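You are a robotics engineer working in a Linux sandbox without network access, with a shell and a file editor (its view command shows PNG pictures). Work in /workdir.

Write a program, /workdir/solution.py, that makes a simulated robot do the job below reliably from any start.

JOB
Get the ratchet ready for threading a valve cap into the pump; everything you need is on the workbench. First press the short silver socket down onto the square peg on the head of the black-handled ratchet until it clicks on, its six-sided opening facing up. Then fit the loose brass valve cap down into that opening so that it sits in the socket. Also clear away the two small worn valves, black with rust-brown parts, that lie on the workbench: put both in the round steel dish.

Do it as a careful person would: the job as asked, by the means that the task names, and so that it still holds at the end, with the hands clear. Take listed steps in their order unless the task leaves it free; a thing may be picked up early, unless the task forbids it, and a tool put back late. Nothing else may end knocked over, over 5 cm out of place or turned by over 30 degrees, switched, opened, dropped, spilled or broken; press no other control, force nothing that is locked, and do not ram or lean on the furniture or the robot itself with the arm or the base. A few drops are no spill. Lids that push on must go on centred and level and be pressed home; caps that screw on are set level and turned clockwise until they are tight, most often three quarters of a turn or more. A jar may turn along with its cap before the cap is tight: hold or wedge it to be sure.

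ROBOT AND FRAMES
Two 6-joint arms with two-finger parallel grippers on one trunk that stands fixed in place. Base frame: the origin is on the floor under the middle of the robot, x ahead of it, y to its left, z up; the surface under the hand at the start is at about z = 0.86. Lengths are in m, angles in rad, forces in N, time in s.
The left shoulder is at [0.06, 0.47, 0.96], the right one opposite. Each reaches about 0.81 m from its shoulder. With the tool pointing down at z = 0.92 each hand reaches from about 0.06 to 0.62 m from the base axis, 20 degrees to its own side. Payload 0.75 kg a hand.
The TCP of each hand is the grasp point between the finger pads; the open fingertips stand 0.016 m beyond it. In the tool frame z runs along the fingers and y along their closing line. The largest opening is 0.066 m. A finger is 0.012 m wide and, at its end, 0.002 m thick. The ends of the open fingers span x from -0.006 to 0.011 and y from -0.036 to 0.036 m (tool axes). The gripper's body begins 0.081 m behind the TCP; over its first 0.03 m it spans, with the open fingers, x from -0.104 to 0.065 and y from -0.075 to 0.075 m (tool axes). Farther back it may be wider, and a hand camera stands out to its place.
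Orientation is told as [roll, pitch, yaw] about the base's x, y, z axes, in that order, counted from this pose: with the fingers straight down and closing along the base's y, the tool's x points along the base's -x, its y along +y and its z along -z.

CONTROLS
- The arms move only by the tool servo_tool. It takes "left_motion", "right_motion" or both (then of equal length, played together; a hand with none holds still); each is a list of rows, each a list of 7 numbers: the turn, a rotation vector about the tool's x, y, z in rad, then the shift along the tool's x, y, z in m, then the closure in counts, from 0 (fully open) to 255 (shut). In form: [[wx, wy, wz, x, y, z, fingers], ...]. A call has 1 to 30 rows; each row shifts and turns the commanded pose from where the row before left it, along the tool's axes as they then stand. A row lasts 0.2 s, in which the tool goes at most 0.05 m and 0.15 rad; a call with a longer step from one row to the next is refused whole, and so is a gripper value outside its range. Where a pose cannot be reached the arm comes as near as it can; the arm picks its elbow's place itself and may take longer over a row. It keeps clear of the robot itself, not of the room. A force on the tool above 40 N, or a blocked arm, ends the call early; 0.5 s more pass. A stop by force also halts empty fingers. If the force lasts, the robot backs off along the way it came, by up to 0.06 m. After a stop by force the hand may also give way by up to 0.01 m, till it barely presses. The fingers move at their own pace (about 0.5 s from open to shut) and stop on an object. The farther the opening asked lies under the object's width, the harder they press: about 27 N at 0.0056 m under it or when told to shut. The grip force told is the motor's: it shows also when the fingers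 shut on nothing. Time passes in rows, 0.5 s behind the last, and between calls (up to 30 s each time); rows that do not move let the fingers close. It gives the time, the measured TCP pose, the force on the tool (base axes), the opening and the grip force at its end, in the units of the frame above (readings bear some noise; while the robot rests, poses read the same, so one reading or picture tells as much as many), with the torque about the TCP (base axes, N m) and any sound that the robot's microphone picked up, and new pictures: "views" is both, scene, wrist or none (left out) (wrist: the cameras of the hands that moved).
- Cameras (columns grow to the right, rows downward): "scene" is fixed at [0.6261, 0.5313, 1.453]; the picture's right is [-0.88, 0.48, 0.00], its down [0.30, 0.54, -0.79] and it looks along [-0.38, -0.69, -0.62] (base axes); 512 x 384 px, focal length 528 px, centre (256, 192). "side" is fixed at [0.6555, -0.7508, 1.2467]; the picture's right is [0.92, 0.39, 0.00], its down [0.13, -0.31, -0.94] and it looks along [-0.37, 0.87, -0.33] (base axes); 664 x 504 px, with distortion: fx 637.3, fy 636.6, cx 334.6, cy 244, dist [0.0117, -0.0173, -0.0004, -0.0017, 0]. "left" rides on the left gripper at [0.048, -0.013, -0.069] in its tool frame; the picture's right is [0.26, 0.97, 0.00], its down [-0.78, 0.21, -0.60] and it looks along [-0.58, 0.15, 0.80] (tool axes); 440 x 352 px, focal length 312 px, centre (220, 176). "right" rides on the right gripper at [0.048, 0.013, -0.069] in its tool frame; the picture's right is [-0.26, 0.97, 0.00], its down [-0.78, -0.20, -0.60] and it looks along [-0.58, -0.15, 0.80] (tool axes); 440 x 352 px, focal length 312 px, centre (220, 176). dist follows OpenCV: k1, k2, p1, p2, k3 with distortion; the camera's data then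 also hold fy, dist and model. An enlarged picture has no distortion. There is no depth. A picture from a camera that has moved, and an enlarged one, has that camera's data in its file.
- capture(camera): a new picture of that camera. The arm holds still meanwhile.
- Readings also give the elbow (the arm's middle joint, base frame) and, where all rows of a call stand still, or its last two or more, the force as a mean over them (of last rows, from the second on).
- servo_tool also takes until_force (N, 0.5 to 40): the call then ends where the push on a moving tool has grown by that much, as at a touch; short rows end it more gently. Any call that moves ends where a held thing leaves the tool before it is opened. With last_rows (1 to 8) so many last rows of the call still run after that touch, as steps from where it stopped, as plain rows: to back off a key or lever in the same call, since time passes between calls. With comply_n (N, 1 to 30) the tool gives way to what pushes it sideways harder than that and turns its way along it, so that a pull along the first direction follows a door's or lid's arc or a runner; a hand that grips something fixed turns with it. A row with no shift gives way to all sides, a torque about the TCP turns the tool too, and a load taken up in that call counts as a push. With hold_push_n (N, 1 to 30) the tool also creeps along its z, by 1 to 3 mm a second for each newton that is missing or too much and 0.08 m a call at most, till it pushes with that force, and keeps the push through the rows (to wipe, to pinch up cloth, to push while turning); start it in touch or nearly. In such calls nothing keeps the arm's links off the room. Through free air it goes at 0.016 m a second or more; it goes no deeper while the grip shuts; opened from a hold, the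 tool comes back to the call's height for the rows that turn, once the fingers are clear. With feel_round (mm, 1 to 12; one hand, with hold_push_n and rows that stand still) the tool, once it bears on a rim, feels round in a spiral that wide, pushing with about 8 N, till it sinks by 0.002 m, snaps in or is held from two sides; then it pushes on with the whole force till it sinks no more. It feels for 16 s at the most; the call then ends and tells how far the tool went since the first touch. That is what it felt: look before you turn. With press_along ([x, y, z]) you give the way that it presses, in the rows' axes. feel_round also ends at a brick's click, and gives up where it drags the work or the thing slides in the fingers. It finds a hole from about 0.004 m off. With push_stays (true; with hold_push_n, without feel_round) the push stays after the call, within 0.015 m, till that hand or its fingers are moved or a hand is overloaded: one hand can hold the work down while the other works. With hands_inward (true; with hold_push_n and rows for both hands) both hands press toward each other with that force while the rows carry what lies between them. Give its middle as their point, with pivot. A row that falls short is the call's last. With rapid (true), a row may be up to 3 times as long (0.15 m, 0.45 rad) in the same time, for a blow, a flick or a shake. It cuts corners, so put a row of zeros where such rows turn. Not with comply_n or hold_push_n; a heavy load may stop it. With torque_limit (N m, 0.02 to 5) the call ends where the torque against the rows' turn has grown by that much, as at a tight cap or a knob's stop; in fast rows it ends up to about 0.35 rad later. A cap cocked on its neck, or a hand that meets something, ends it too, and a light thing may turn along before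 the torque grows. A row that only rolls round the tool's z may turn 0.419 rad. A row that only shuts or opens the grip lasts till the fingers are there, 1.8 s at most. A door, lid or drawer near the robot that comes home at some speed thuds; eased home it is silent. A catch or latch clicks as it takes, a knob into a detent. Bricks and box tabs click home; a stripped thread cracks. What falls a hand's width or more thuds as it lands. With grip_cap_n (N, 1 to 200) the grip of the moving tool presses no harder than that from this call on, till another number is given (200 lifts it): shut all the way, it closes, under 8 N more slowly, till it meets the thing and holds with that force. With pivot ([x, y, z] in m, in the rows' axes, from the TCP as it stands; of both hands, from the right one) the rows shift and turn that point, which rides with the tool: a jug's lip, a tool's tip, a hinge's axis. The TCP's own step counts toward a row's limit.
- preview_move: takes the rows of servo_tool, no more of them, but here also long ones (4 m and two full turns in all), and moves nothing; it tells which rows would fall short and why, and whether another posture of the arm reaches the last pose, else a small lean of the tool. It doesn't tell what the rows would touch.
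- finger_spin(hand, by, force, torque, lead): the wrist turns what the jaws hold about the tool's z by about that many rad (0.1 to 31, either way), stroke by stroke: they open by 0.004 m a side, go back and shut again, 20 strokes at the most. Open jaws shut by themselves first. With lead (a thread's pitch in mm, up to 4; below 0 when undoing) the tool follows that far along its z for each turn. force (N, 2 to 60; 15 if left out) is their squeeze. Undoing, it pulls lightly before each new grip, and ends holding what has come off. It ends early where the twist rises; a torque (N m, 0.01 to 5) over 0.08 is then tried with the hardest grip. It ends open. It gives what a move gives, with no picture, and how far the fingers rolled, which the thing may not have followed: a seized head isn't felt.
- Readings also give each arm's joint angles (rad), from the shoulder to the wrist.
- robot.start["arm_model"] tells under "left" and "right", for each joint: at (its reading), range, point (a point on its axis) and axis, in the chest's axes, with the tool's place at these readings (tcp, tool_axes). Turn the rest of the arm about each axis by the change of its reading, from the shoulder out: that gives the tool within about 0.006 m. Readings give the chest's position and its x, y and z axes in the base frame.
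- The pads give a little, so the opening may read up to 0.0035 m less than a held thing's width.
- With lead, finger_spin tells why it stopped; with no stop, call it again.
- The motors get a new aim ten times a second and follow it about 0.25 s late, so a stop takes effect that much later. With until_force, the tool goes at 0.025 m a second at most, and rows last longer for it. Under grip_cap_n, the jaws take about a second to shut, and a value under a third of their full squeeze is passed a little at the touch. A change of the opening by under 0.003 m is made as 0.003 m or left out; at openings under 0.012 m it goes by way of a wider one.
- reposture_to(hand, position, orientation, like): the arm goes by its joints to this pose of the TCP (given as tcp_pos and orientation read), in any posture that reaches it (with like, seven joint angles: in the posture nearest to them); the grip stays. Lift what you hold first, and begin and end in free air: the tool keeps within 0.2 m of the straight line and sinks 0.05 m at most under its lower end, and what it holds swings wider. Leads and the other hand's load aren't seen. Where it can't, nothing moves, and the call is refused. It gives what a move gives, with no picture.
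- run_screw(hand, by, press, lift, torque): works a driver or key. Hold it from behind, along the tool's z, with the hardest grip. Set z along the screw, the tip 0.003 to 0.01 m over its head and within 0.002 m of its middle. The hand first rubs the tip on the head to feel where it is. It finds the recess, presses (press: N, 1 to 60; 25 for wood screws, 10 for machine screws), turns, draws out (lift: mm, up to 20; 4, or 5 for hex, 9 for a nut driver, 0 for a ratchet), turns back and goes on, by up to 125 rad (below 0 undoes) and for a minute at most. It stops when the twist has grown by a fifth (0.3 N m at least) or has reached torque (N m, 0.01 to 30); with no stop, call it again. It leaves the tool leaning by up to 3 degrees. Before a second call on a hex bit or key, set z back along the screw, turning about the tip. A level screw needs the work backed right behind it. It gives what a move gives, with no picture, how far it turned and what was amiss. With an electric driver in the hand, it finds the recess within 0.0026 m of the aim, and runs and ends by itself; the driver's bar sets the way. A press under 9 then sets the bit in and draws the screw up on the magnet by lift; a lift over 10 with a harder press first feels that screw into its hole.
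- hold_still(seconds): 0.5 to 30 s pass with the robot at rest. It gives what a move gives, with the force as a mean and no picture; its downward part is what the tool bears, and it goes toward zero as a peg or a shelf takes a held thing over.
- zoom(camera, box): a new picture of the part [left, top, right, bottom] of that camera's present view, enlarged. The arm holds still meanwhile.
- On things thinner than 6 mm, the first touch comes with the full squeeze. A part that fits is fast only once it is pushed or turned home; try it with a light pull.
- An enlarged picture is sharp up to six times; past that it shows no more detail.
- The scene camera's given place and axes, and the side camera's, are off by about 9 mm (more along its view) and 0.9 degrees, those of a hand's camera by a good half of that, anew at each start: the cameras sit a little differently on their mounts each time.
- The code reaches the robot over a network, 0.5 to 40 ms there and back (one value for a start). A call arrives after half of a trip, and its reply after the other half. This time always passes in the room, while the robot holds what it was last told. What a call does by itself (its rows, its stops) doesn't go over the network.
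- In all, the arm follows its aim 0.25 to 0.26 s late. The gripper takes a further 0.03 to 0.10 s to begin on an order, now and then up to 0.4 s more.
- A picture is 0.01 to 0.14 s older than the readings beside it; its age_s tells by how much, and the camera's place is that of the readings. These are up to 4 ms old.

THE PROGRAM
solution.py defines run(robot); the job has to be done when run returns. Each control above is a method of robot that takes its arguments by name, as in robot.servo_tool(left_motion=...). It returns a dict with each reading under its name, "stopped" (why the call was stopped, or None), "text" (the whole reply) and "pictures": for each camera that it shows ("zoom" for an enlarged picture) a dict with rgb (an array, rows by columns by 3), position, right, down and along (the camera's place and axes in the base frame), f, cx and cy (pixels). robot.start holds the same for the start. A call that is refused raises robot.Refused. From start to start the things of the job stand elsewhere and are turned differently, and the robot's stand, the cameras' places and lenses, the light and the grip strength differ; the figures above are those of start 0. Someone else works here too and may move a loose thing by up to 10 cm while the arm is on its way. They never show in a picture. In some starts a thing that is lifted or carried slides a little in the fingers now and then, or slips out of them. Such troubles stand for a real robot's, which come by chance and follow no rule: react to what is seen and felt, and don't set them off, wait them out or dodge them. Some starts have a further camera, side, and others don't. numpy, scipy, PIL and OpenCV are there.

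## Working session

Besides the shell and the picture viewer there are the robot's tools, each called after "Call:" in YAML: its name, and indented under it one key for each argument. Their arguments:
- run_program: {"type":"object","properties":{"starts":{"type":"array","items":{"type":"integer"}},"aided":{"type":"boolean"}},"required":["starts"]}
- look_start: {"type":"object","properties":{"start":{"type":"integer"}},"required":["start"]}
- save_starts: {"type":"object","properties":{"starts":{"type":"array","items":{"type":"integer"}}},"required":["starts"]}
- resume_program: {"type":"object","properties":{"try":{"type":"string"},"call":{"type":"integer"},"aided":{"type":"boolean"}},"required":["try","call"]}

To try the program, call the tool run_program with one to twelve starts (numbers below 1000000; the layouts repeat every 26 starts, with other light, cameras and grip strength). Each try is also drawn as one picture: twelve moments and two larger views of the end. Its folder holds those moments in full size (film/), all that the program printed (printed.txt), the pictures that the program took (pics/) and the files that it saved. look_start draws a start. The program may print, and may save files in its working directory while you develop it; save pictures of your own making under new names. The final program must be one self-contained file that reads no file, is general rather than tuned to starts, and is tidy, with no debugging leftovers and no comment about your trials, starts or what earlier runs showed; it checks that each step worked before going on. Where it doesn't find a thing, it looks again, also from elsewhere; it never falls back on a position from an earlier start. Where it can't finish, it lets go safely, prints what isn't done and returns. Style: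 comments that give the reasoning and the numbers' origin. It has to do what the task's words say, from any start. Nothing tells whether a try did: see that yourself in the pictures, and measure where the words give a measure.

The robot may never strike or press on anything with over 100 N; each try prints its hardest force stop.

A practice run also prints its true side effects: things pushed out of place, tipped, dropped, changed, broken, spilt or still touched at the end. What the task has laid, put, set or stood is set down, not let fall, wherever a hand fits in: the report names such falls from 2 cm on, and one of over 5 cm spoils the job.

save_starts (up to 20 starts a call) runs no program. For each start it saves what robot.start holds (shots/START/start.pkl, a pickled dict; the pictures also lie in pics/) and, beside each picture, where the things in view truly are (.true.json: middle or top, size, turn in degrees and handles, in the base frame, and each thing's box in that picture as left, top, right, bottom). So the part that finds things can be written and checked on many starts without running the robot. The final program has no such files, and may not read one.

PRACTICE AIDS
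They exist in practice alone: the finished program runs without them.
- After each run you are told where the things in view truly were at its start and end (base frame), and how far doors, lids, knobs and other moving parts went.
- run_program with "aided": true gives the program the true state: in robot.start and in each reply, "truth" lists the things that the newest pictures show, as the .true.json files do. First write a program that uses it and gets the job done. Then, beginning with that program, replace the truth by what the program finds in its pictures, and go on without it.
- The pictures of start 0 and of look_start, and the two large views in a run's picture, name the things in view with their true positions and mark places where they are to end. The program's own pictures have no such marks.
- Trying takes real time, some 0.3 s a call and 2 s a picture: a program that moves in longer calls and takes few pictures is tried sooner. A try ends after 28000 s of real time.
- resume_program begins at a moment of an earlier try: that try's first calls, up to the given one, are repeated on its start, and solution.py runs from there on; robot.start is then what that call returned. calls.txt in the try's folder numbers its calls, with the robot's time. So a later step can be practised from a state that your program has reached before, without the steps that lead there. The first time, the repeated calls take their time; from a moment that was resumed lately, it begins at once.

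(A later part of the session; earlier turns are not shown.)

Call:
run_program:
  starts: [100,101,110,111,112,113,114,115,116,117]
  aided: true

```text
start 100: the program ran to its end; ended at 272 s after 256 calls; force stops 0; side effects: none; picture: runs/059_start100/film.png
truly, at the start (base frame, m): ratchet wrench drive middle [0.31, 0.042, 0.887], turned to -0.0 degrees (shut 0.0, open 360.0); brass valve cap middle [0.4, 0.127, 0.873], turned 115.0 degrees; wrench socket middle [0.454, 0.32, 0.876], turned 170.0 degrees; worn valve middle [0.462, -0.016, 0.869], turned -5.0 degrees; steel parts dish middle [0.42, -0.137, 0.881], turned -92.0 degrees; worn valve middle [0.371, 0.014, 0.869], turned 49.0 degrees; ratchet wrench reversing dial middle [0.31, 0.042, 0.863], turned to -0.0 degrees (shut 0.0, open 40.0); coupler sleeve middle [0.568, 0.218, 1.209], slid to -0.0 (shut 0.0, open 0.005); ratchet wrench middle [0.31, 0.153, 0.874], turned -90.0 degrees; wheel middle [0.543, -0.084, 0.962], turned to -0.0 degrees (shut 0.0, open 360.0); off button middle [0.566, -0.112, 1.194], slid to -0.0 (shut 0.0, open 0.004); on button middle [0.566, -0.112, 1.214], slid to -0.0 (shut 0.0, open 0.004); flat screwdriver middle [0.502, 0.467, 0.87], turned 1.0 degrees; pressure knob middle [0.639, 0.218, 1.279], turned to 0.0 degrees (shut 0.0, open 330.0); brass blanking plug middle [0.635, 0.083, 1.208], turned 0.0 degrees; torque setting grip middle [0.399, 0.559, 0.874], turned to 0.0 degrees (shut 0.0, open 300.0)
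truly, at the end (base frame, m): ratchet wrench drive middle [0.313, 0.039, 0.887], turned to 0.4 degrees (shut 0.0, open 360.0); brass valve cap middle [0.313, 0.038, 0.91], turned 97.0 degrees; wrench socket middle [0.313, 0.039, 0.898], turned 96.0 degrees; worn valve middle [0.414, -0.169, 0.883], turned -57.0 degrees; steel parts dish middle [0.42, -0.137, 0.881], turned -92.0 degrees; worn valve middle [0.449, -0.1, 0.883], turned -7.0 degrees; ratchet wrench middle [0.311, 0.15, 0.874], turned -89.0 degrees; coupler sleeve middle [0.568, 0.218, 1.209], slid to -0.0 (shut 0.0, open 0.005); off button middle [0.566, -0.112, 1.194], slid to -0.0 (shut 0.0, open 0.004); on button middle [0.566, -0.112, 1.214], slid to -0.0 (shut 0.0, open 0.004); flat screwdriver middle [0.502, 0.467, 0.87], turned 1.0 degrees; ratchet wrench reversing dial middle [0.313, 0.039, 0.863], turned to 0.2 degrees (shut 0.0, open 40.0); wheel middle [0.543, -0.084, 0.962], turned to -0.0 degrees (shut 0.0, open 360.0); torque setting grip middle [0.399, 0.559, 0.874], turned to 0.0 degrees (shut 0.0, open 300.0); pressure knob middle [0.639, 0.218, 1.279], turned to 0.0 degrees (shut 0.0, open 330.0); brass blanking plug middle [0.635, 0.083, 1.208], turned 0.0 degrees
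truly, parts that move: ratchet wrench drive turns from 0 (shut) to 360 (open) degrees: -0 at the start, -0.1 to 0.5 on the way, 0.4 at the end; ratchet wrench reversing dial turns from 0 (shut) to 40 (open) degrees: -0 at the start, -0 to 0.2 on the way, 0.2 at the end; coupler sleeve slides from 0 (shut) to 5 (open) mm: -0 at the start, -0 to -0 on the way, -0 at the end; wheel turns from 0 (shut) to 360 (open) degrees: -0 at the start, -0 to -0 on the way, -0 at the end; off button slides from 0 (shut) to 4 (open) mm: -0 at the start, -0 to -0 on the way, -0 at the end; on button slides from 0 (shut) to 4 (open) mm: -0 at the start, -0 to -0 on the way, -0 at the end; pressure knob turns from 0 (shut) to 330 (open) degrees: 0 at the start, 0 to 0 on the way, 0 at the end; torque setting grip turns from 0 (shut) to 300 (open) degrees: 0 at the start, 0 to 0 on the way, 0 at the end
Done: the socket has clicked on, the cap sits in it, and both valves are in the dish.

start 101: the program ran to its end; ended at 330 s after 294 calls; force stops 0; side effects: none; picture: runs/059_start101/film.png
truly, at the start (base frame, m): ratchet wrench drive middle [0.31, 0.042, 0.887], turned to -0.0 degrees (shut 0.0, open 360.0); brass valve cap middle [0.408, 0.141, 0.873], turned 46.0 degrees; wrench socket middle [0.45, 0.259, 0.876], turned 136.0 degrees; worn valve middle [0.416, -0.054, 0.869], turned -34.0 degrees; steel parts dish middle [0.33, -0.217, 0.881], turned 140.0 degrees; worn valve middle [0.427, 0.055, 0.869], turned -44.0 degrees; coupler sleeve middle [0.568, 0.218, 1.209], slid to -0.0 (shut 0.0, open 0.005); ratchet wrench reversing dial middle [0.31, 0.042, 0.863], turned to -0.0 degrees (shut 0.0, open 40.0); flat screwdriver middle [0.502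, 0.468, 0.87], turned 1.0 degrees; ratchet wrench middle [0.31, 0.153, 0.874], turned -90.0 degrees; wheel middle [0.543, -0.084, 0.962], turned to -0.0 degrees (shut 0.0, open 360.0); off button middle [0.566, -0.112, 1.194], slid to -0.0 (shut 0.0, open 0.004); on button middle [0.566, -0.112, 1.214], slid to -0.0 (shut 0.0, open 0.004); torque setting grip middle [0.398, 0.559, 0.874], turned to 0.0 degrees (shut 0.0, open 300.0); pressure knob middle [0.639, 0.218, 1.279], turned to 0.0 degrees (shut 0.0, open 330.0); relief valve middle [0.63, 0.061, 1.144], turned 0.0 degrees
truly, at the end (base frame, m): ratchet wrench drive middle [0.312, 0.04, 0.887], turned to 2.0 degrees (shut 0.0, open 360.0); brass valve cap middle [0.31, 0.039, 0.91], turned -25.0 degrees; wrench socket middle [0.312, 0.04, 0.898], turned 97.0 degrees; worn valve middle [0.339, -0.191, 0.883], turned -29.0 degrees; steel parts dish middle [0.33, -0.217, 0.881], turned 140.0 degrees; worn valve middle [0.316, -0.23, 0.883], turned -43.0 degrees; ratchet wrench middle [0.311, 0.151, 0.874], turned -89.0 degrees; coupler sleeve middle [0.568, 0.218, 1.209], slid to -0.0 (shut 0.0, open 0.005); off button middle [0.566, -0.112, 1.194], slid to -0.0 (shut 0.0, open 0.004); on button middle [0.566, -0.112, 1.214], slid to -0.0 (shut 0.0, open 0.004); flat screwdriver middle [0.502, 0.468, 0.87], turned 1.0 degrees; warning tag middle [0.639, -0.255, 1.099], turned to -0.0 degrees (shut 0.0, open 80.0); ratchet wrench reversing dial middle [0.312, 0.04, 0.863], turned to 0.1 degrees (shut 0.0, open 40.0); wheel middle [0.543, -0.084, 0.962], turned to -0.0 degrees (shut 0.0, open 360.0); pressure knob middle [0.639, 0.218, 1.279], turned to 0.0 degrees (shut 0.0, open 330.0); relief valve middle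 [0.63, 0.061, 1.144], turned 0.0 degrees
truly, parts that move: ratchet wrench drive turns from 0 (shut) to 360 (open) degrees: -0 at the start, -0.1 to 2 on the way, 2 at the end; coupler sleeve slides from 0 (shut) to 5 (open) mm: -0 at the start, -0 to -0 on the way, -0 at the end; ratchet wrench reversing dial turns from 0 (shut) to 40 (open) degrees: -0 at the start, -0 to 0.1 on the way, 0.1 at the end; wheel turns from 0 (shut) to 360 (open) degrees: -0 at the start, -0 to -0 on the way, -0 at the end; off button slides from 0 (shut) to 4 (open) mm: -0 at the start, -0 to -0 on the way, -0 at the end; on button slides from 0 (shut) to 4 (open) mm: -0 at the start, -0 to -0 on the way, -0 at the end; torque setting grip turns from 0 (shut) to 300 (open) degrees: 0 at the start, 0 to 0 on the way, 0 at the end; pressure knob turns from 0 (shut) to 330 (open) degrees: 0 at the start, 0 to 0 on the way, 0 at the end
Looking again: the cap is not where it was.
Done: the socket has clicked on, the cap sits in it, and both valves are in the dish.

start 110: the program ran to its end; ended at 328 s after 287 calls; force stops 0; side effects: none; picture: runs/059_start110/film.png
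truly, at the start (base frame, m): ratchet wrench drive middle [0.31, -0.008, 0.887], turned to -0.0 degrees (shut 0.0, open 360.0); brass valve cap middle [0.462, 0.072, 0.873], turned -1.0 degrees; wrench socket middle [0.372, 0.15, 0.876], turned -34.0 degrees; worn valve middle [0.297, -0.097, 0.869], turned 167.0 degrees; steel parts dish middle [0.326, -0.227, 0.881], turned 146.0 degrees; worn valve middle [0.46, 0.137, 0.869], turned -102.0 degrees; ratchet wrench reversing dial middle [0.31, -0.008, 0.863], turned to -0.0 degrees (shut 0.0, open 40.0); ratchet wrench middle [0.31, 0.103, 0.874], turned -90.0 degrees; wheel middle [0.543, -0.134, 0.962], turned to -0.0 degrees (shut 0.0, open 360.0); off button middle [0.566, -0.162, 1.194], slid to -0.0 (shut 0.0, open 0.004); on button middle [0.566, -0.162, 1.214], slid to -0.0 (shut 0.0, open 0.004); coupler sleeve middle [0.568, 0.168, 1.209], slid to -0.0 (shut 0.0, open 0.005); relief valve middle [0.63, 0.011, 1.144], turned 0.0 degrees; brass blanking plug middle [0.635, 0.033, 1.208], turned 0.0 degrees; pressure knob middle [0.639, 0.168, 1.279], turned to 0.0 degrees (shut 0.0, open 330.0); warning tag middle [0.639, -0.306, 1.099], turned to -0.0 degrees (shut 0.0, open 80.0)
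truly, at the end (base frame, m): ratchet wrench drive middle [0.314, -0.01, 0.887], turned to 0.4 degrees (shut 0.0, open 360.0); brass valve cap middle [0.315, -0.01, 0.909], turned -22.0 degrees; wrench socket middle [0.314, -0.01, 0.898], turned 98.0 degrees; worn valve middle [0.339, -0.207, 0.883], turned 108.0 degrees; steel parts dish middle [0.326, -0.227, 0.881], turned 146.0 degrees; worn valve middle [0.313, -0.25, 0.883], turned -180.0 degrees; ratchet wrench middle [0.312, 0.101, 0.874], turned -89.0 degrees; off button middle [0.566, -0.162, 1.194], slid to -0.0 (shut 0.0, open 0.004); on button middle [0.566, -0.162, 1.214], slid to -0.0 (shut 0.0, open 0.004); coupler sleeve middle [0.568, 0.168, 1.209], slid to -0.0 (shut 0.0, open 0.005); flat screwdriver middle [0.502, 0.417, 0.87], turned 1.0 degrees; wheel middle [0.543, -0.134, 0.962], turned to -0.0 degrees (shut 0.0, open 360.0); torque setting grip middle [0.399, 0.509, 0.874], turned to 0.0 degrees (shut 0.0, open 300.0); warning tag middle [0.639, -0.306, 1.099], turned to -0.0 degrees (shut 0.0, open 80.0); ratchet wrench reversing dial middle [0.314, -0.01, 0.863], turned to 0.2 degrees (shut 0.0, open 40.0); long-nose pliers middle [0.403, 0.587, 0.866], turned 8.0 degrees
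truly, parts that move: ratchet wrench drive turns from 0 (shut) to 360 (open) degrees: -0 at the start, -0 to 0.4 on the way, 0.4 at the end; ratchet wrench reversing dial turns from 0 (shut) to 40 (open) degrees: -0 at the start, -0 to 0.3 on the way, 0.2 at the end; wheel turns from 0 (shut) to 360 (open) degrees: -0 at the start, -0 to -0 on the way, -0 at the end; off button slides from 0 (shut) to 4 (open) mm: -0 at the start, -0 to -0 on the way, -0 at the end; on button slides from 0 (shut) to 4 (open) mm: -0 at the start, -0 to -0 on the way, -0 at the end; coupler sleeve slides from 0 (shut) to 5 (open) mm: -0 at the start, -0 to -0 on the way, -0 at the end; pressure knob turns from 0 (shut) to 330 (open) degrees: 0 at the start, 0 to 0 on the way, 0 at the end; warning tag turns from 0 (shut) to 80 (open) degrees: -0 at the start, -0 to -0 on the way, -0 at the end
Done: the socket has clicked on, the cap sits in it, and both valves are in the dish.

start 111: the program ran to its end; ended at 268 s after 244 calls; force stops 0; side effects: none; picture: runs/059_start111/film.png
truly, at the start (base frame, m): ratchet wrench drive middle [0.31, -0.008, 0.887], turned to -0.0 degrees (shut 0.0, open 360.0); brass valve cap middle [0.442, -0.011, 0.873], turned 18.0 degrees; wrench socket middle [0.424, 0.301, 0.876], turned -117.0 degrees; worn valve middle [0.366, 0.063, 0.869], turned -3.0 degrees; steel parts dish middle [0.303, -0.279, 0.881], turned -155.0 degrees; worn valve middle [0.442, -0.085, 0.869], turned 3.0 degrees; ratchet wrench middle [0.31, 0.103, 0.874], turned -90.0 degrees; coupler sleeve middle [0.568, 0.168, 1.209], slid to -0.0 (shut 0.0, open 0.005); wheel middle [0.543, -0.134, 0.962], turned to -0.0 degrees (shut 0.0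, open 360.0); off button middle [0.566, -0.162, 1.194], slid to -0.0 (shut 0.0, open 0.004); on button middle [0.566, -0.162, 1.214], slid to -0.0 (shut 0.0, open 0.004); flat screwdriver middle [0.502, 0.417, 0.87], turned 1.0 degrees; brass blanking plug middle [0.635, 0.033, 1.208], turned 0.0 degrees; pressure knob middle [0.639, 0.168, 1.279], turned to 0.0 degrees (shut 0.0, open 330.0); torque setting grip middle [0.399, 0.509, 0.874], turned to 0.0 degrees (shut 0.0, open 300.0); warning tag middle [0.639, -0.306, 1.099], turned to -0.0 degrees (shut 0.0, open 80.0)
truly, at the end (base frame, m): ratchet wrench drive middle [0.314, -0.009, 0.887], turned to 4.4 degrees (shut 0.0, open 360.0); brass valve cap middle [0.314, -0.011, 0.91], turned 7.0 degrees; wrench socket middle [0.314, -0.009, 0.898], turned -170.0 degrees; worn valve middle [0.324, -0.276, 0.883], turned -91.0 degrees; steel parts dish middle [0.303, -0.279, 0.881], turned -155.0 degrees; worn valve middle [0.279, -0.277, 0.883], turned -52.0 degrees; ratchet wrench middle [0.312, 0.102, 0.874], turned -89.0 degrees; off button middle [0.566, -0.162, 1.194], slid to -0.0 (shut 0.0, open 0.004); coupler sleeve middle [0.568, 0.168, 1.209], slid to -0.0 (shut 0.0, open 0.005); on button middle [0.566, -0.162, 1.214], slid to -0.0 (shut 0.0, open 0.004); flat screwdriver middle [0.502, 0.417, 0.87], turned 1.0 degrees; wheel middle [0.543, -0.134, 0.962], turned to -0.0 degrees (shut 0.0, open 360.0); torque setting grip middle [0.399, 0.509, 0.874], turned to 0.0 degrees (shut 0.0, open 300.0); warning tag middle [0.639, -0.306, 1.099], turned to -0.0 degrees (shut 0.0, open 80.0); pressure knob middle [0.639, 0.168, 1.279], turned to 0.0 degrees (shut 0.0, open 330.0)
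truly, parts that move: ratchet wrench drive turns from 0 (shut) to 360 (open) degrees: -0 at the start, -0.1 to 4.4 on the way, 4.4 at the end; coupler sleeve slides from 0 (shut) to 5 (open) mm: -0 at the start, -0 to -0 on the way, -0 at the end; wheel turns from 0 (shut) to 360 (open) degrees: -0 at the start, -0 to -0 on the way, -0 at the end; off button slides from 0 (shut) to 4 (open) mm: -0 at the start, -0 to -0 on the way, -0 at the end; on button slides from 0 (shut) to 4 (open) mm: -0 at the start, -0 to -0 on the way, -0 at the end; pressure knob turns from 0 (shut) to 330 (open) degrees: 0 at the start, 0 to 0 on the way, 0 at the end; torque setting grip turns from 0 (shut) to 300 (open) degrees: 0 at the start, 0 to 0 on the way, 0 at the end; warning tag turns from 0 (shut) to 80 (open) degrees: -0 at the start, -0 to -0 on the way, -0 at the end
Done: the socket has clicked on, the cap sits in it, and both valves are in the dish.

start 112: the program ran to its end; ended at 263 s after 239 calls; force stops 0; side effects: none; picture: runs/059_start112/film.png
truly, at the start (base frame, m): ratchet wrench drive middle [0.31, -0.008, 0.887], turned to -0.0 degrees (shut 0.0, open 360.0); brass valve cap middle [0.36, 0.13, 0.873], turned -162.0 degrees; wrench socket middle [0.278, 0.268, 0.876], turned -75.0 degrees; worn valve middle [0.472, -0.135, 0.869], turned 99.0 degrees; steel parts dish middle [0.417, -0.263, 0.881], turned 164.0 degrees; worn valve middle [0.324, -0.05, 0.869], turned 168.0 degrees; ratchet wrench middle [0.31, 0.103, 0.874], turned -90.0 degrees; ratchet wrench reversing dial middle [0.31, -0.008, 0.863], turned to -0.0 degrees (shut 0.0, open 40.0); coupler sleeve middle [0.568, 0.168, 1.209], slid to -0.0 (shut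 0.0, open 0.005); wheel middle [0.543, -0.134, 0.962], turned to -0.0 degrees (shut 0.0, open 360.0); off button middle [0.566, -0.162, 1.194], slid to -0.0 (shut 0.0, open 0.004); on button middle [0.566, -0.162, 1.214], slid to -0.0 (shut 0.0, open 0.004); flat screwdriver middle [0.502, 0.417, 0.87], turned 1.0 degrees; relief valve middle [0.63, 0.011, 1.144], turned 0.0 degrees; brass blanking plug middle [0.635, 0.033, 1.208], turned 0.0 degrees; pressure knob middle [0.639, 0.168, 1.279], turned to 0.0 degrees (shut 0.0, open 330.0)
truly, at the end (base frame, m): ratchet wrench drive middle [0.312, -0.008, 0.887], turned to 18.6 degrees (shut 0.0, open 360.0); brass valve cap middle [0.311, -0.01, 0.91], turned 115.0 degrees; wrench socket middle [0.312, -0.008, 0.898], turned -65.0 degrees; worn valve middle [0.404, -0.282, 0.883], turned 165.0 degrees; steel parts dish middle [0.417, -0.263, 0.881], turned 164.0 degrees; worn valve middle [0.43, -0.237, 0.883], turned 160.0 degrees; ratchet wrench middle [0.311, 0.103, 0.874], turned -90.0 degrees; off button middle [0.566, -0.162, 1.194], slid to -0.0 (shut 0.0, open 0.004); coupler sleeve middle [0.568, 0.168, 1.209], slid to -0.0 (shut 0.0, open 0.005); on button middle [0.566, -0.162, 1.214], slid to -0.0 (shut 0.0, open 0.004); wheel middle [0.543, -0.134, 0.962], turned to -0.0 degrees (shut 0.0, open 360.0); warning tag middle [0.639, -0.306, 1.099], turned to -0.0 degrees (shut 0.0, open 80.0); ratchet wrench reversing dial middle [0.312, -0.008, 0.863], turned to 0.0 degrees (shut 0.0, open 40.0); pressure knob middle [0.639, 0.168, 1.279], turned to 0.0 degrees (shut 0.0, open 330.0)
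truly, parts that move: ratchet wrench drive turns from 0 (shut) to 360 (open) degrees: -0 at the start, -0 to 18.6 on the way, 18.6 at the end; ratchet wrench reversing dial turns from 0 (shut) to 40 (open) degrees: -0 at the start, -0 to -0 on the way, 0 at the end; coupler sleeve slides from 0 (shut) to 5 (open) mm: -0 at the start, -0 to -0 on the way, -0 at the end; wheel turns from 0 (shut) to 360 (open) degrees: -0 at the start, -0 to -0 on the way, -0 at the end; off button slides from 0 (shut) to 4 (open) mm: -0 at the start, -0 to -0 on the way, -0 at the end; on button slides from 0 (shut) to 4 (open) mm: -0 at the start, -0 to -0 on the way, -0 at the end; pressure knob turns from 0 (shut) to 330 (open) degrees: 0 at the start, 0 to 0 on the way, 0 at the end; warning tag turns from 0 (shut) to 80 (open) degrees: -0 at the start, -0 to -0 on the way, -0 at the end
Done: the socket has clicked on, the cap sits in it, and both valves are in the dish.

start 113: the program ran to its end; ended at 383 s after 334 calls; force stops 0; side effects: none; picture: runs/059_start113/film.png
truly, at the start (base frame, m): ratchet wrench drive middle [0.31, -0.008, 0.887], turned to -0.0 degrees (shut 0.0, open 360.0); brass valve cap middle [0.377, 0.239, 0.873], turned 103.0 degrees; wrench socket middle [0.444, 0.261, 0.876], turned -19.0 degrees; worn valve middle [0.351, -0.058, 0.869], turned 100.0 degrees; steel parts dish middle [0.363, -0.315, 0.881], turned 36.0 degrees; worn valve middle [0.352, 0.006, 0.869], turned 0.0 degrees; ratchet wrench middle [0.31, 0.103, 0.874], turned -90.0 degrees; ratchet wrench reversing dial middle [0.31, -0.008, 0.863], turned to -0.0 degrees (shut 0.0, open 40.0); coupler sleeve middle [0.568, 0.168, 1.209], slid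 to -0.0 (shut 0.0, open 0.005); wheel middle [0.543, -0.134, 0.962], turned to -0.0 degrees (shut 0.0, open 360.0); off button middle [0.566, -0.162, 1.194], slid to -0.0 (shut 0.0, open 0.004); on button middle [0.566, -0.162, 1.214], slid to -0.0 (shut 0.0, open 0.004); relief valve middle [0.63, 0.011, 1.144], turned 0.0 degrees; flat screwdriver middle [0.502, 0.418, 0.87], turned 1.0 degrees; brass blanking plug middle [0.635, 0.033, 1.208], turned 0.0 degrees; pressure knob middle [0.639, 0.168, 1.279], turned to 0.0 degrees (shut 0.0, open 330.0)
truly, at the end (base frame, m): ratchet wrench drive middle [0.313, -0.01, 0.887], turned to 0.6 degrees (shut 0.0, open 360.0); brass valve cap middle [0.312, -0.011, 0.91], turned -23.0 degrees; wrench socket middle [0.313, -0.01, 0.898], turned -83.0 degrees; worn valve middle [0.341, -0.311, 0.883], turned 16.0 degrees; steel parts dish middle [0.363, -0.315, 0.881], turned 36.0 degrees; worn valve middle [0.383, -0.318, 0.883], turned -148.0 degrees; ratchet wrench middle [0.311, 0.101, 0.874], turned -89.0 degrees; off button middle [0.566, -0.162, 1.194], slid to -0.0 (shut 0.0, open 0.004); coupler sleeve middle [0.568, 0.168, 1.209], slid to -0.0 (shut 0.0, open 0.005); on button middle [0.566, -0.162, 1.214], slid to -0.0 (shut 0.0, open 0.004); flat screwdriver middle [0.502, 0.418, 0.87], turned 1.0 degrees; wheel middle [0.543, -0.134, 0.962], turned to -0.0 degrees (shut 0.0, open 360.0); warning tag middle [0.639, -0.305, 1.099], turned to -0.0 degrees (shut 0.0, open 80.0); ratchet wrench reversing dial middle [0.313, -0.01, 0.863], turned to 0.5 degrees (shut 0.0, open 40.0); pressure knob middle [0.639, 0.168, 1.279], turned to 0.0 degrees (shut 0.0, open 330.0)
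truly, parts that move: ratchet wrench drive turns from 0 (shut) to 360 (open) degrees: -0 at the start, -0.1 to 0.6 on the way, 0.6 at the end; ratchet wrench reversing dial turns from 0 (shut) to 40 (open) degrees: -0 at the start, -0 to 1.2 on the way, 0.5 at the end; coupler sleeve slides from 0 (shut) to 5 (open) mm: -0 at the start, -0 to -0 on the way, -0 at the end; wheel turns from 0 (shut) to 360 (open) degrees: -0 at the start, -0 to -0 on the way, -0 at the end; off button slides from 0 (shut) to 4 (open) mm: -0 at the start, -0 to -0 on the way, -0 at the end; on button slides from 0 (shut) to 4 (open) mm: -0 at the start, -0 to -0 on the way, -0 at the end; pressure knob turns from 0 (shut) to 330 (open) degrees: 0 at the start, 0 to 0 on the way, 0 at the end; warning tag turns from 0 (shut) to 80 (open) degrees: -0 at the start, -0 to -0 on the way, -0 at the end
Looking again: stopped in row 2 (left hand): the held thing left the tool; the commanded pose is now the measured one.
Done: the socket has clicked on, the cap sits in it, and both valves are in the dish.

start 114: the program ran to its end; ended at 322 s after 288 calls; force stops 0; side effects: none; picture: runs/059_start114/film.png
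truly, at the start (base frame, m): ratchet wrench drive middle [0.36, -0.008, 0.887], turned to -0.0 degrees (shut 0.0, open 360.0); brass valve cap middle [0.462, 0.153, 0.873], turned -117.0 degrees; wrench socket middle [0.465, 0.257, 0.876], turned -17.0 degrees; worn valve middle [0.404, -0.031, 0.869], turned 98.0 degrees; steel parts dish middle [0.349, -0.284, 0.881], turned 73.0 degrees; worn valve middle [0.467, 0.111, 0.869], turned 93.0 degrees; ratchet wrench middle [0.36, 0.103, 0.874], turned -90.0 degrees; coupler sleeve middle [0.618, 0.168, 1.209], slid to -0.0 (shut 0.0, open 0.005); wheel middle [0.593, -0.134, 0.962], turned to -0.0 degrees (shut 0.0, open 360.0); off button middle [0.616, -0.162, 1.194], slid to -0.0 (shut 0.0, open 0.004); on button middle [0.616, -0.162, 1.214], slid to -0.0 (shut 0.0, open 0.004); flat screwdriver middle [0.552, 0.417, 0.87], turned 1.0 degrees; relief valve middle [0.68, 0.011, 1.144], turned 0.0 degrees; brass blanking plug middle [0.685, 0.033, 1.208], turned 0.0 degrees; pressure knob middle [0.689, 0.168, 1.279], turned to 0.0 degrees (shut 0.0, open 330.0); torque setting grip middle [0.449, 0.509, 0.874], turned to 0.0 degrees (shut 0.0, open 300.0)
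truly, at the end (base frame, m): ratchet wrench drive middle [0.361, -0.008, 0.887], turned to -0.1 degrees (shut 0.0, open 360.0); brass valve cap middle [0.361, -0.009, 0.909], turned -114.0 degrees; wrench socket middle [0.361, -0.008, 0.898], turned 6.0 degrees; worn valve middle [0.373, -0.285, 0.883], turned 6.0 degrees; steel parts dish middle [0.349, -0.284, 0.881], turned 73.0 degrees; worn valve middle [0.33, -0.283, 0.883], turned 22.0 degrees; ratchet wrench middle [0.36, 0.103, 0.874], turned -90.0 degrees; flat screwdriver middle [0.552, 0.417, 0.87], turned 1.0 degrees; torque setting grip middle [0.449, 0.509, 0.874], turned to 0.0 degrees (shut 0.0, open 300.0); off button middle [0.616, -0.162, 1.194], slid to -0.0 (shut 0.0, open 0.004); coupler sleeve middle [0.618, 0.168, 1.209], slid to -0.0 (shut 0.0, open 0.005); on button middle [0.616, -0.162, 1.214], slid to -0.0 (shut 0.0, open 0.004); wheel middle [0.593, -0.134, 0.962], turned to -0.0 degrees (shut 0.0, open 360.0); long-nose pliers middle [0.453, 0.587, 0.866], turned 8.0 degrees; warning tag middle [0.689, -0.306, 1.099], turned to -0.0 degrees (shut 0.0, open 80.0); pliers handle middle [0.428, 0.62, 0.866], turned to 16.0 degrees (shut 0.0, open 24.0)
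truly, parts that move: ratchet wrench drive turns from 0 (shut) to 360 (open) degrees: -0 at the start, -0.1 to -0 on the way, -0.1 at the end; coupler sleeve slides from 0 (shut) to 5 (open) mm: -0 at the start, -0 to -0 on the way, -0 at the end; wheel turns from 0 (shut) to 360 (open) degrees: -0 at the start, -0 to -0 on the way, -0 at the end; off button slides from 0 (shut) to 4 (open) mm: -0 at the start, -0 to -0 on the way, -0 at the end; on button slides from 0 (shut) to 4 (open) mm: -0 at the start, -0 to -0 on the way, -0 at the end; pressure knob turns from 0 (shut) to 330 (open) degrees: 0 at the start, 0 to 0 on the way, 0 at the end; torque setting grip turns from 0 (shut) to 300 (open) degrees: 0 at the start, 0 to 0 on the way, 0 at the end; warning tag turns from 0 (shut) to 80 (open) degrees: -0 at the start, -0 to -0 on the way, -0 at the end
Done: the socket has clicked on, the cap sits in it, and both valves are in the dish.

start 115: the program ran to its end; ended at 323 s after 285 calls; force stops 0; side effects: none; picture: runs/059_start115/film.png
truly, at the start (base frame, m): ratchet wrench drive middle [0.31, -0.008, 0.887], turned to -0.0 degrees (shut 0.0, open 360.0); brass valve cap middle [0.376, 0.002, 0.873], turned -141.0 degrees; wrench socket middle [0.36, 0.286, 0.876], turned 54.0 degrees; worn valve middle [0.385, -0.06, 0.869], turned -68.0 degrees; steel parts dish middle [0.363, -0.256, 0.881], turned 23.0 degrees; worn valve middle [0.448, 0.052, 0.869], turned 144.0 degrees; ratchet wrench middle [0.31, 0.103, 0.874], turned -90.0 degrees; coupler sleeve middle [0.568, 0.168, 1.209], slid to -0.0 (shut 0.0, open 0.005); wheel middle [0.543, -0.134, 0.962], turned to -0.0 degrees (shut 0.0, open 360.0);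 off button middle [0.566, -0.162, 1.194], slid to -0.0 (shut 0.0, open 0.004); on button middle [0.566, -0.162, 1.214], slid to -0.0 (shut 0.0, open 0.004); flat screwdriver middle [0.502, 0.417, 0.87], turned 1.0 degrees; brass blanking plug middle [0.635, 0.033, 1.208], turned 0.0 degrees; pressure knob middle [0.639, 0.168, 1.279], turned to 0.0 degrees (shut 0.0, open 330.0); warning tag middle [0.639, -0.306, 1.099], turned to -0.0 degrees (shut 0.0, open 80.0)
truly, at the end (base frame, m): ratchet wrench drive middle [0.31, -0.008, 0.887], turned to -0.1 degrees (shut 0.0, open 360.0); brass valve cap middle [0.309, -0.006, 0.91], turned -115.0 degrees; wrench socket middle [0.31, -0.008, 0.898], turned 4.0 degrees; worn valve middle [0.389, -0.252, 0.883], turned -97.0 degrees; steel parts dish middle [0.363, -0.256, 0.881], turned 23.0 degrees; worn valve middle [0.345, -0.257, 0.883], turned 27.0 degrees; ratchet wrench middle [0.31, 0.103, 0.874], turned -90.0 degrees; off button middle [0.566, -0.162, 1.194], slid to -0.0 (shut 0.0, open 0.004); coupler sleeve middle [0.568, 0.168, 1.209], slid to -0.0 (shut 0.0, open 0.005); on button middle [0.566, -0.162, 1.214], slid to -0.0 (shut 0.0, open 0.004); wheel middle [0.543, -0.134, 0.962], turned to -0.0 degrees (shut 0.0, open 360.0); warning tag middle [0.639, -0.306, 1.099], turned to -0.0 degrees (shut 0.0, open 80.0); pressure knob middle [0.639, 0.168, 1.279], turned to 0.0 degrees (shut 0.0, open 330.0)
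truly, parts that move: ratchet wrench drive turns from 0 (shut) to 360 (open) degrees: -0 at the start, -0.2 to -0 on the way, -0.1 at the end; coupler sleeve slides from 0 (shut) to 5 (open) mm: -0 at the start, -0 to -0 on the way, -0 at the end; wheel turns from 0 (shut) to 360 (open) degrees: -0 at the start, -0 to -0 on the way, -0 at the end; off button slides from 0 (shut) to 4 (open) mm: -0 at the start, -0 to -0 on the way, -0 at the end; on button slides from 0 (shut) to 4 (open) mm: -0 at the start, -0 to -0 on the way, -0 at the end; pressure knob turns from 0 (shut) to 330 (open) degrees: 0 at the start, 0 to 0 on the way, 0 at the end; warning tag turns from 0 (shut) to 80 (open) degrees: -0 at the start, -0 to -0 on the way, -0 at the end; torque setting grip turns from 0 (shut) to 300 (open) degrees: 0 at the start, 0 to 0 on the way, 0 at the end
Done: the socket has clicked on, the cap sits in it, and both valves are in the dish.

start 116: the program ran to its end; ended at 282 s after 256 calls; force stops 0; side effects: none; picture: runs/059_start116/film.png
truly, at the start (base frame, m): ratchet wrench drive middle [0.31, -0.008, 0.887], turned to -0.0 degrees (shut 0.0, open 360.0); brass valve cap middle [0.385, 0.221, 0.873], turned -74.0 degrees; wrench socket middle [0.456, 0.062, 0.876], turned 134.0 degrees; worn valve middle [0.373, -0.088, 0.869], turned -151.0 degrees; steel parts dish middle [0.398, -0.243, 0.881], turned 163.0 degrees; worn valve middle [0.434, -0.048, 0.869], turned -35.0 degrees; ratchet wrench middle [0.31, 0.103, 0.874], turned -90.0 degrees; ratchet wrench reversing dial middle [0.31, -0.008, 0.863], turned to -0.0 degrees (shut 0.0, open 40.0); wheel middle [0.543, -0.134, 0.962], turned to -0.0 degrees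 (shut 0.0, open 360.0); off button middle [0.566, -0.162, 1.194], slid to -0.0 (shut 0.0, open 0.004); on button middle [0.566, -0.162, 1.214], slid to -0.0 (shut 0.0, open 0.004); coupler sleeve middle [0.568, 0.168, 1.209], slid to -0.0 (shut 0.0, open 0.005); warning tag middle [0.639, -0.305, 1.099], turned to -0.0 degrees (shut 0.0, open 80.0); relief valve middle [0.63, 0.011, 1.144], turned 0.0 degrees; brass blanking plug middle [0.635, 0.033, 1.208], turned 0.0 degrees; pressure knob middle [0.639, 0.168, 1.279], turned to 0.0 degrees (shut 0.0, open 330.0)
truly, at the end (base frame, m): ratchet wrench drive middle [0.31, -0.008, 0.887], turned to 2.7 degrees (shut 0.0, open 360.0); brass valve cap middle [0.311, -0.01, 0.91], turned -146.0 degrees; wrench socket middle [0.31, -0.008, 0.898], turned 97.0 degrees; worn valve middle [0.414, -0.226, 0.883], turned -152.0 degrees; steel parts dish middle [0.398, -0.243, 0.881], turned 163.0 degrees; worn valve middle [0.39, -0.264, 0.883], turned -35.0 degrees; ratchet wrench middle [0.31, 0.103, 0.874], turned -90.0 degrees; coupler sleeve middle [0.568, 0.168, 1.209], slid to -0.0 (shut 0.0, open 0.005); off button middle [0.566, -0.162, 1.194], slid to -0.0 (shut 0.0, open 0.004); flat screwdriver middle [0.502, 0.418, 0.87], turned 1.0 degrees; on button middle [0.566, -0.162, 1.214], slid to -0.0 (shut 0.0, open 0.004); torque setting grip middle [0.398, 0.509, 0.874], turned to 0.0 degrees (shut 0.0, open 300.0); wheel middle [0.543, -0.134, 0.962], turned to -0.0 degrees (shut 0.0, open 360.0); warning tag middle [0.639, -0.305, 1.099], turned to -0.0 degrees (shut 0.0, open 80.0); ratchet wrench reversing dial middle [0.31, -0.008, 0.863], turned to -0.0 degrees (shut 0.0, open 40.0); long-nose pliers middle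 [0.403, 0.587, 0.866], turned 8.0 degrees
truly, parts that move: ratchet wrench drive turns from 0 (shut) to 360 (open) degrees: -0 at the start, -0.1 to 2.7 on the way, 2.7 at the end; ratchet wrench reversing dial turns from 0 (shut) to 40 (open) degrees: -0 at the start, -0 to -0 on the way, -0 at the end; wheel turns from 0 (shut) to 360 (open) degrees: -0 at the start, -0 to -0 on the way, -0 at the end; off button slides from 0 (shut) to 4 (open) mm: -0 at the start, -0 to -0 on the way, -0 at the end; on button slides from 0 (shut) to 4 (open) mm: -0 at the start, -0 to -0 on the way, -0 at the end; coupler sleeve slides from 0 (shut) to 5 (open) mm: -0 at the start, -0 to -0 on the way, -0 at the end; warning tag turns from 0 (shut) to 80 (open) degrees: -0 at the start, -0 to -0 on the way, -0 at the end; pressure knob turns from 0 (shut) to 330 (open) degrees: 0 at the start, 0 to 0 on the way, 0 at the end
Done: the socket has clicked on, the cap sits in it, and both valves are in the dish.

start 117: the program ran to its end; ended at 305 s after 286 calls; force stops 0; side effects: none; picture: runs/059_start117/film.png
truly, at the start (base frame, m): ratchet wrench drive middle [0.36, -0.008, 0.887], turned to -0.0 degrees (shut 0.0, open 360.0); brass valve cap middle [0.527, 0.161, 0.873], turned -147.0 degrees; wrench socket middle [0.431, 0.244, 0.876], turned 149.0 degrees; worn valve middle [0.363, -0.077, 0.869], turned 117.0 degrees; steel parts dish middle [0.371, -0.21, 0.881], turned 102.0 degrees; worn valve middle [0.457, 0.126, 0.869], turned 106.0 degrees; ratchet wrench middle [0.36, 0.103, 0.874], turned -90.0 degrees; ratchet wrench reversing dial middle [0.36, -0.008, 0.863], turned to -0.0 degrees (shut 0.0, open 40.0); coupler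 sleeve middle [0.618, 0.168, 1.209], slid to -0.0 (shut 0.0, open 0.005); wheel middle [0.593, -0.134, 0.962], turned to -0.0 degrees (shut 0.0, open 360.0); off button middle [0.616, -0.162, 1.194], slid to -0.0 (shut 0.0, open 0.004); on button middle [0.616, -0.162, 1.214], slid to -0.0 (shut 0.0, open 0.004); flat screwdriver middle [0.552, 0.417, 0.87], turned 1.0 degrees; relief valve middle [0.68, 0.011, 1.144], turned 0.0 degrees; torque setting grip middle [0.449, 0.509, 0.874], turned to 0.0 degrees (shut 0.0, open 300.0); pressure knob middle [0.689, 0.168, 1.279], turned to 0.0 degrees (shut 0.0, open 330.0)
truly, at the end (base frame, m): ratchet wrench drive middle [0.36, -0.008, 0.887], turned to -0.1 degrees (shut 0.0, open 360.0); brass valve cap middle [0.359, -0.009, 0.91], turned 153.0 degrees; wrench socket middle [0.36, -0.008, 0.898], turned 95.0 degrees; worn valve middle [0.382, -0.185, 0.883], turned 84.0 degrees; steel parts dish middle [0.371, -0.21, 0.881], turned 102.0 degrees; worn valve middle [0.361, -0.231, 0.883], turned 60.0 degrees; ratchet wrench middle [0.36, 0.103, 0.874], turned -90.0 degrees; off button middle [0.616, -0.162, 1.194], slid to -0.0 (shut 0.0, open 0.004); on button middle [0.616, -0.162, 1.214], slid to -0.0 (shut 0.0, open 0.004); coupler sleeve middle [0.618, 0.168, 1.209], slid to -0.0 (shut 0.0, open 0.005); wheel middle [0.593, -0.134, 0.962], turned to -0.0 degrees (shut 0.0, open 360.0); ratchet wrench reversing dial middle [0.36, -0.008, 0.863], turned to 0.1 degrees (shut 0.0, open 40.0); warning tag middle [0.689, -0.306, 1.099], turned to -0.0 degrees (shut 0.0, open 80.0)
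truly, parts that move: ratchet wrench drive turns from 0 (shut) to 360 (open) degrees: -0 at the start, -0.1 to 0.1 on the way, -0.1 at the end; ratchet wrench reversing dial turns from 0 (shut) to 40 (open) degrees: -0 at the start, -0 to 0.1 on the way, 0.1 at the end; coupler sleeve slides from 0 (shut) to 5 (open) mm: -0 at the start, -0 to -0 on the way, -0 at the end; wheel turns from 0 (shut) to 360 (open) degrees: -0 at the start, -0 to -0 on the way, -0 at the end; off button slides from 0 (shut) to 4 (open) mm: -0 at the start, -0 to -0 on the way, -0 at the end; on button slides from 0 (shut) to 4 (open) mm: -0 at the start, -0 to -0 on the way, -0 at the end; torque setting grip turns from 0 (shut) to 300 (open) degrees: 0 at the start, 0 to 0 on the way, 0 at the end; pressure knob turns from 0 (shut) to 330 (open) degrees: 0 at the start, 0 to 0 on the way, 0 at the end
Done: the socket has clicked on, the cap sits in it, and both valves are in the dish.
```

Call:
run_program:
  starts: [118,119,120,121,122,123,124,125,126,127,128,129]
  aided: true

```text
start 118: the program ran to its end; ended at 296 s after 274 calls; force stops 0; side effects: none; picture: runs/060_start118/film.png
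truly, at the start (base frame, m): ratchet wrench drive middle [0.36, -0.058, 0.887], turned to -0.0 degrees (shut 0.0, open 360.0); brass valve cap middle [0.406, 0.122, 0.873], turned -155.0 degrees; wrench socket middle [0.464, 0.228, 0.876], turned 162.0 degrees; worn valve middle [0.423, 0.002, 0.869], turned -144.0 degrees; steel parts dish middle [0.38, -0.317, 0.881], turned -41.0 degrees; worn valve middle [0.312, -0.059, 0.869], turned -55.0 degrees; ratchet wrench middle [0.36, 0.053, 0.874], turned -90.0 degrees; ratchet wrench reversing dial middle [0.36, -0.058, 0.863], turned to -0.0 degrees (shut 0.0, open 40.0); wheel middle [0.593, -0.184, 0.962], turned to -0.0 degrees (shut 0.0, open 360.0); coupler sleeve middle [0.618, 0.118, 1.209], slid to -0.0 (shut 0.0, open 0.005); flat screwdriver middle [0.552, 0.367, 0.87], turned 1.0 degrees; torque setting grip middle [0.449, 0.459, 0.874], turned to 0.0 degrees (shut 0.0, open 300.0)
truly, at the end (base frame, m): ratchet wrench drive middle [0.361, -0.059, 0.887], turned to 18.5 degrees (shut 0.0, open 360.0); brass valve cap middle [0.361, -0.061, 0.91], turned -93.0 degrees; wrench socket middle [0.361, -0.059, 0.898], turned 25.0 degrees; worn valve middle [0.352, -0.311, 0.883], turned 114.0 degrees; steel parts dish middle [0.38, -0.317, 0.881], turned -41.0 degrees; worn valve middle [0.402, -0.31, 0.883], turned -84.0 degrees; ratchet wrench middle [0.36, 0.052, 0.874], turned -90.0 degrees; torque setting grip middle [0.449, 0.459, 0.874], turned to 0.0 degrees (shut 0.0, open 300.0); flat screwdriver middle [0.552, 0.367, 0.87], turned 1.0 degrees; ratchet wrench reversing dial middle [0.361, -0.059, 0.863], turned to 0.0 degrees (shut 0.0, open 40.0); wheel middle [0.593, -0.184, 0.962],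 turned to -0.0 degrees (shut 0.0, open 360.0); long-nose pliers middle [0.453, 0.537, 0.866], turned 8.0 degrees; coupler sleeve middle [0.618, 0.118, 1.209], slid to -0.0 (shut 0.0, open 0.005); pliers handle middle [0.428, 0.57, 0.866], turned to 16.0 degrees (shut 0.0, open 24.0); warning tag middle [0.689, -0.356, 1.099], turned to -0.0 degrees (shut 0.0, open 80.0)
truly, parts that move: ratchet wrench drive turns from 0 (shut) to 360 (open) degrees: -0 at the start, -0 to 18.5 on the way, 18.5 at the end; ratchet wrench reversing dial turns from 0 (shut) to 40 (open) degrees: -0 at the start, -0 to 0.1 on the way, 0 at the end; wheel turns from 0 (shut) to 360 (open) degrees: -0 at the start, -0 to -0 on the way, -0 at the end; coupler sleeve slides from 0 (shut) to 5 (open) mm: -0 at the start, -0 to -0 on the way, -0 at the end; torque setting grip turns from 0 (shut) to 300 (open) degrees: 0 at the start, 0 to 0 on the way, 0 at the end; warning tag turns from 0 (shut) to 80 (open) degrees: -0 at the start, -0 to -0 on the way, -0 at the end; pressure knob turns from 0 (shut) to 330 (open) degrees: 0 at the start, 0 to 0 on the way, 0 at the end; pliers handle turns from 0 (shut) to 24 (open) degrees: 16 at the start, 16 to 16 on the way, 16 at the end
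Done: the socket has clicked on, the cap sits in it, and both valves are in the dish.

start 119: the program ran to its end; ended at 293 s after 251 calls; force stops 0; side effects: none; picture: runs/060_start119/film.png
truly, at the start (base frame, m): ratchet wrench drive middle [0.31, -0.008, 0.887], turned to -0.0 degrees (shut 0.0, open 360.0); brass valve cap middle [0.428, -0.033, 0.873], turned 89.0 degrees; wrench socket middle [0.44, 0.198, 0.876], turned 20.0 degrees; worn valve middle [0.47, -0.029, 0.869], turned -70.0 degrees; steel parts dish middle [0.314, -0.249, 0.881], turned -13.0 degrees; worn valve middle [0.357, 0.053, 0.869], turned -74.0 degrees; ratchet wrench middle [0.31, 0.103, 0.874], turned -90.0 degrees; ratchet wrench reversing dial middle [0.31, -0.008, 0.863], turned to -0.0 degrees (shut 0.0, open 40.0); wheel middle [0.543, -0.134, 0.962], turned to -0.0 degrees (shut 0.0, open 360.0); off button middle [0.566, -0.162, 1.194], slid to -0.0 (shut 0.0, open 0.004); on button middle [0.566, -0.162, 1.214], slid to -0.0 (shut 0.0, open 0.004); coupler sleeve middle [0.568, 0.168, 1.209], slid to -0.0 (shut 0.0, open 0.005); brass blanking plug middle [0.635, 0.033, 1.208], turned 0.0 degrees; warning tag middle [0.639, -0.306, 1.099], turned to -0.0 degrees (shut 0.0, open 80.0); pressure knob middle [0.639, 0.168, 1.279], turned to 0.0 degrees (shut 0.0, open 330.0); flat screwdriver middle [0.502, 0.417, 0.87], turned 1.0 degrees
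truly, at the end (base frame, m): ratchet wrench drive middle [0.312, -0.008, 0.887], turned to -0.0 degrees (shut 0.0, open 360.0); brass valve cap middle [0.312, -0.006, 0.91], turned 97.0 degrees; wrench socket middle [0.312, -0.008, 0.898], turned -83.0 degrees; worn valve middle [0.303, -0.262, 0.883], turned 0.0 degrees; steel parts dish middle [0.314, -0.249, 0.881], turned -13.0 degrees; worn valve middle [0.322, -0.225, 0.883], turned -134.0 degrees; ratchet wrench middle [0.311, 0.103, 0.874], turned -90.0 degrees; off button middle [0.566, -0.162, 1.194], slid to -0.0 (shut 0.0, open 0.004); coupler sleeve middle [0.568, 0.168, 1.209], slid to -0.0 (shut 0.0, open 0.005); on button middle [0.566, -0.162, 1.214], slid to -0.0 (shut 0.0, open 0.004); flat screwdriver middle [0.502, 0.417, 0.87], turned 1.0 degrees; wheel middle [0.543, -0.134, 0.962], turned to -0.0 degrees (shut 0.0, open 360.0); torque setting grip middle [0.399, 0.509, 0.874], turned to 0.0 degrees (shut 0.0, open 300.0); warning tag middle [0.639, -0.306, 1.099], turned to -0.0 degrees (shut 0.0, open 80.0); ratchet wrench reversing dial middle [0.312, -0.008, 0.863], turned to 0.0 degrees (shut 0.0, open 40.0); long-nose pliers middle [0.403, 0.587, 0.866], turned 8.0 degrees
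truly, parts that move: ratchet wrench drive turns from 0 (shut) to 360 (open) degrees: -0 at the start, -0 to 0.4 on the way, -0 at the end; ratchet wrench reversing dial turns from 0 (shut) to 40 (open) degrees: -0 at the start, -0 to 0.1 on the way, 0 at the end; wheel turns from 0 (shut) to 360 (open) degrees: -0 at the start, -0 to -0 on the way, -0 at the end; off button slides from 0 (shut) to 4 (open) mm: -0 at the start, -0 to -0 on the way, -0 at the end; on button slides from 0 (shut) to 4 (open) mm: -0 at the start, -0 to -0 on the way, -0 at the end; coupler sleeve slides from 0 (shut) to 5 (open) mm: -0 at the start, -0 to -0 on the way, -0 at the end; warning tag turns from 0 (shut) to 80 (open) degrees: -0 at the start, -0 to -0 on the way, -0 at the end; pressure knob turns from 0 (shut) to 330 (open) degrees: 0 at the start, 0 to 0 on the way, 0 at the end
Done: the socket has clicked on, the cap sits in it, and both valves are in the dish.

start 120: the program ran to its end; ended at 288 s after 259 calls; force stops 0; side effects: none; picture: runs/060_start120/film.png
truly, at the start (base frame, m): ratchet wrench drive middle [0.31, -0.008, 0.887], turned to -0.0 degrees (shut 0.0, open 360.0); brass valve cap middle [0.399, 0.227, 0.873], turned 101.0 degrees; wrench socket middle [0.442, 0.043, 0.876], turned 62.0 degrees; worn valve middle [0.304, -0.082, 0.869], turned 170.0 degrees; steel parts dish middle [0.426, -0.219, 0.881], turned -5.0 degrees; worn valve middle [0.362, 0.006, 0.869], turned 140.0 degrees; ratchet wrench middle [0.31, 0.103, 0.874], turned -90.0 degrees; wheel middle [0.543, -0.134, 0.962], turned to -0.0 degrees (shut 0.0, open 360.0); off button middle [0.566, -0.162, 1.194], slid to -0.0 (shut 0.0, open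 0.004); on button middle [0.566, -0.162, 1.214], slid to -0.0 (shut 0.0, open 0.004); coupler sleeve middle [0.568, 0.168, 1.209], slid to -0.0 (shut 0.0, open 0.005); relief valve middle [0.63, 0.011, 1.144], turned 0.0 degrees; brass blanking plug middle [0.635, 0.033, 1.208], turned 0.0 degrees; flat screwdriver middle [0.502, 0.417, 0.87], turned 1.0 degrees; warning tag middle [0.639, -0.306, 1.099], turned to -0.0 degrees (shut 0.0, open 80.0); pressure knob middle [0.639, 0.168, 1.279], turned to 0.0 degrees (shut 0.0, open 330.0)
truly, at the end (base frame, m): ratchet wrench drive middle [0.313, -0.013, 0.887], turned to -0.1 degrees (shut 0.0, open 360.0); brass valve cap middle [0.313, -0.012, 0.91], turned 34.0 degrees; wrench socket middle [0.313, -0.013, 0.898], turned 96.0 degrees; worn valve middle [0.411, -0.239, 0.883], turned 165.0 degrees; steel parts dish middle [0.426, -0.219, 0.881], turned -5.0 degrees; worn valve middle [0.437, -0.197, 0.883], turned 71.0 degrees; ratchet wrench middle [0.312, 0.098, 0.874], turned -90.0 degrees; off button middle [0.566, -0.162, 1.194], slid to -0.0 (shut 0.0, open 0.004); coupler sleeve middle [0.568, 0.168, 1.209], slid to -0.0 (shut 0.0, open 0.005); on button middle [0.566, -0.162, 1.214], slid to -0.0 (shut 0.0, open 0.004); wheel middle [0.543, -0.134, 0.962], turned to -0.0 degrees (shut 0.0, open 360.0); warning tag middle [0.639, -0.306, 1.099], turned to -0.0 degrees (shut 0.0, open 80.0); pressure knob middle [0.639, 0.168, 1.279], turned to 0.0 degrees (shut 0.0, open 330.0)
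truly, parts that move: ratchet wrench drive turns from 0 (shut) to 360 (open) degrees: -0 at the start, -0.1 to -0 on the way, -0.1 at the end; wheel turns from 0 (shut) to 360 (open) degrees: -0 at the start, -0 to -0 on the way, -0 at the end; off button slides from 0 (shut) to 4 (open) mm: -0 at the start, -0 to -0 on the way, -0 at the end; on button slides from 0 (shut) to 4 (open) mm: -0 at the start, -0 to -0 on the way, -0 at the end; coupler sleeve slides from 0 (shut) to 5 (open) mm: -0 at the start, -0 to -0 on the way, -0 at the end; warning tag turns from 0 (shut) to 80 (open) degrees: -0 at the start, -0 to -0 on the way, -0 at the end; pressure knob turns from 0 (shut) to 330 (open) degrees: 0 at the start, 0 to 0 on the way, 0 at the end; pliers handle turns from 0 (shut) to 24 (open) degrees: 16 at the start, 16 to 16 on the way, 16 at the end
Done: the socket has clicked on, the cap sits in it, and both valves are in the dish.

start 121: the program ran to its end; ended at 370 s after 319 calls; force stops 0; side effects: none; picture: runs/060_start121/film.png
truly, at the start (base frame, m): ratchet wrench drive middle [0.31, 0.042, 0.887], turned to -0.0 degrees (shut 0.0, open 360.0); brass valve cap middle [0.451, 0.26, 0.873], turned -89.0 degrees; wrench socket middle [0.403, 0.342, 0.876], turned 80.0 degrees; worn valve middle [0.36, 0.088, 0.869], turned -22.0 degrees; steel parts dish middle [0.436, -0.154, 0.881], turned 142.0 degrees; worn valve middle [0.456, 0.126, 0.869], turned 38.0 degrees; coupler sleeve middle [0.568, 0.218, 1.209], slid to -0.0 (shut 0.0, open 0.005); ratchet wrench middle [0.31, 0.153, 0.874], turned -90.0 degrees; pressure knob middle [0.639, 0.218, 1.279], turned to 0.0 degrees (shut 0.0, open 330.0);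 flat screwdriver middle [0.502, 0.468, 0.87], turned 1.0 degrees; warning tag middle [0.639, -0.255, 1.099], turned to -0.0 degrees (shut 0.0, open 80.0); torque setting grip middle [0.398, 0.559, 0.874], turned to 0.0 degrees (shut 0.0, open 300.0); brass blanking plug middle [0.635, 0.083, 1.208], turned 0.0 degrees; relief valve middle [0.63, 0.061, 1.144], turned 0.0 degrees; off button middle [0.566, -0.112, 1.194], slid to -0.0 (shut 0.0, open 0.004); on button middle [0.566, -0.112, 1.214], slid to -0.0 (shut 0.0, open 0.004)
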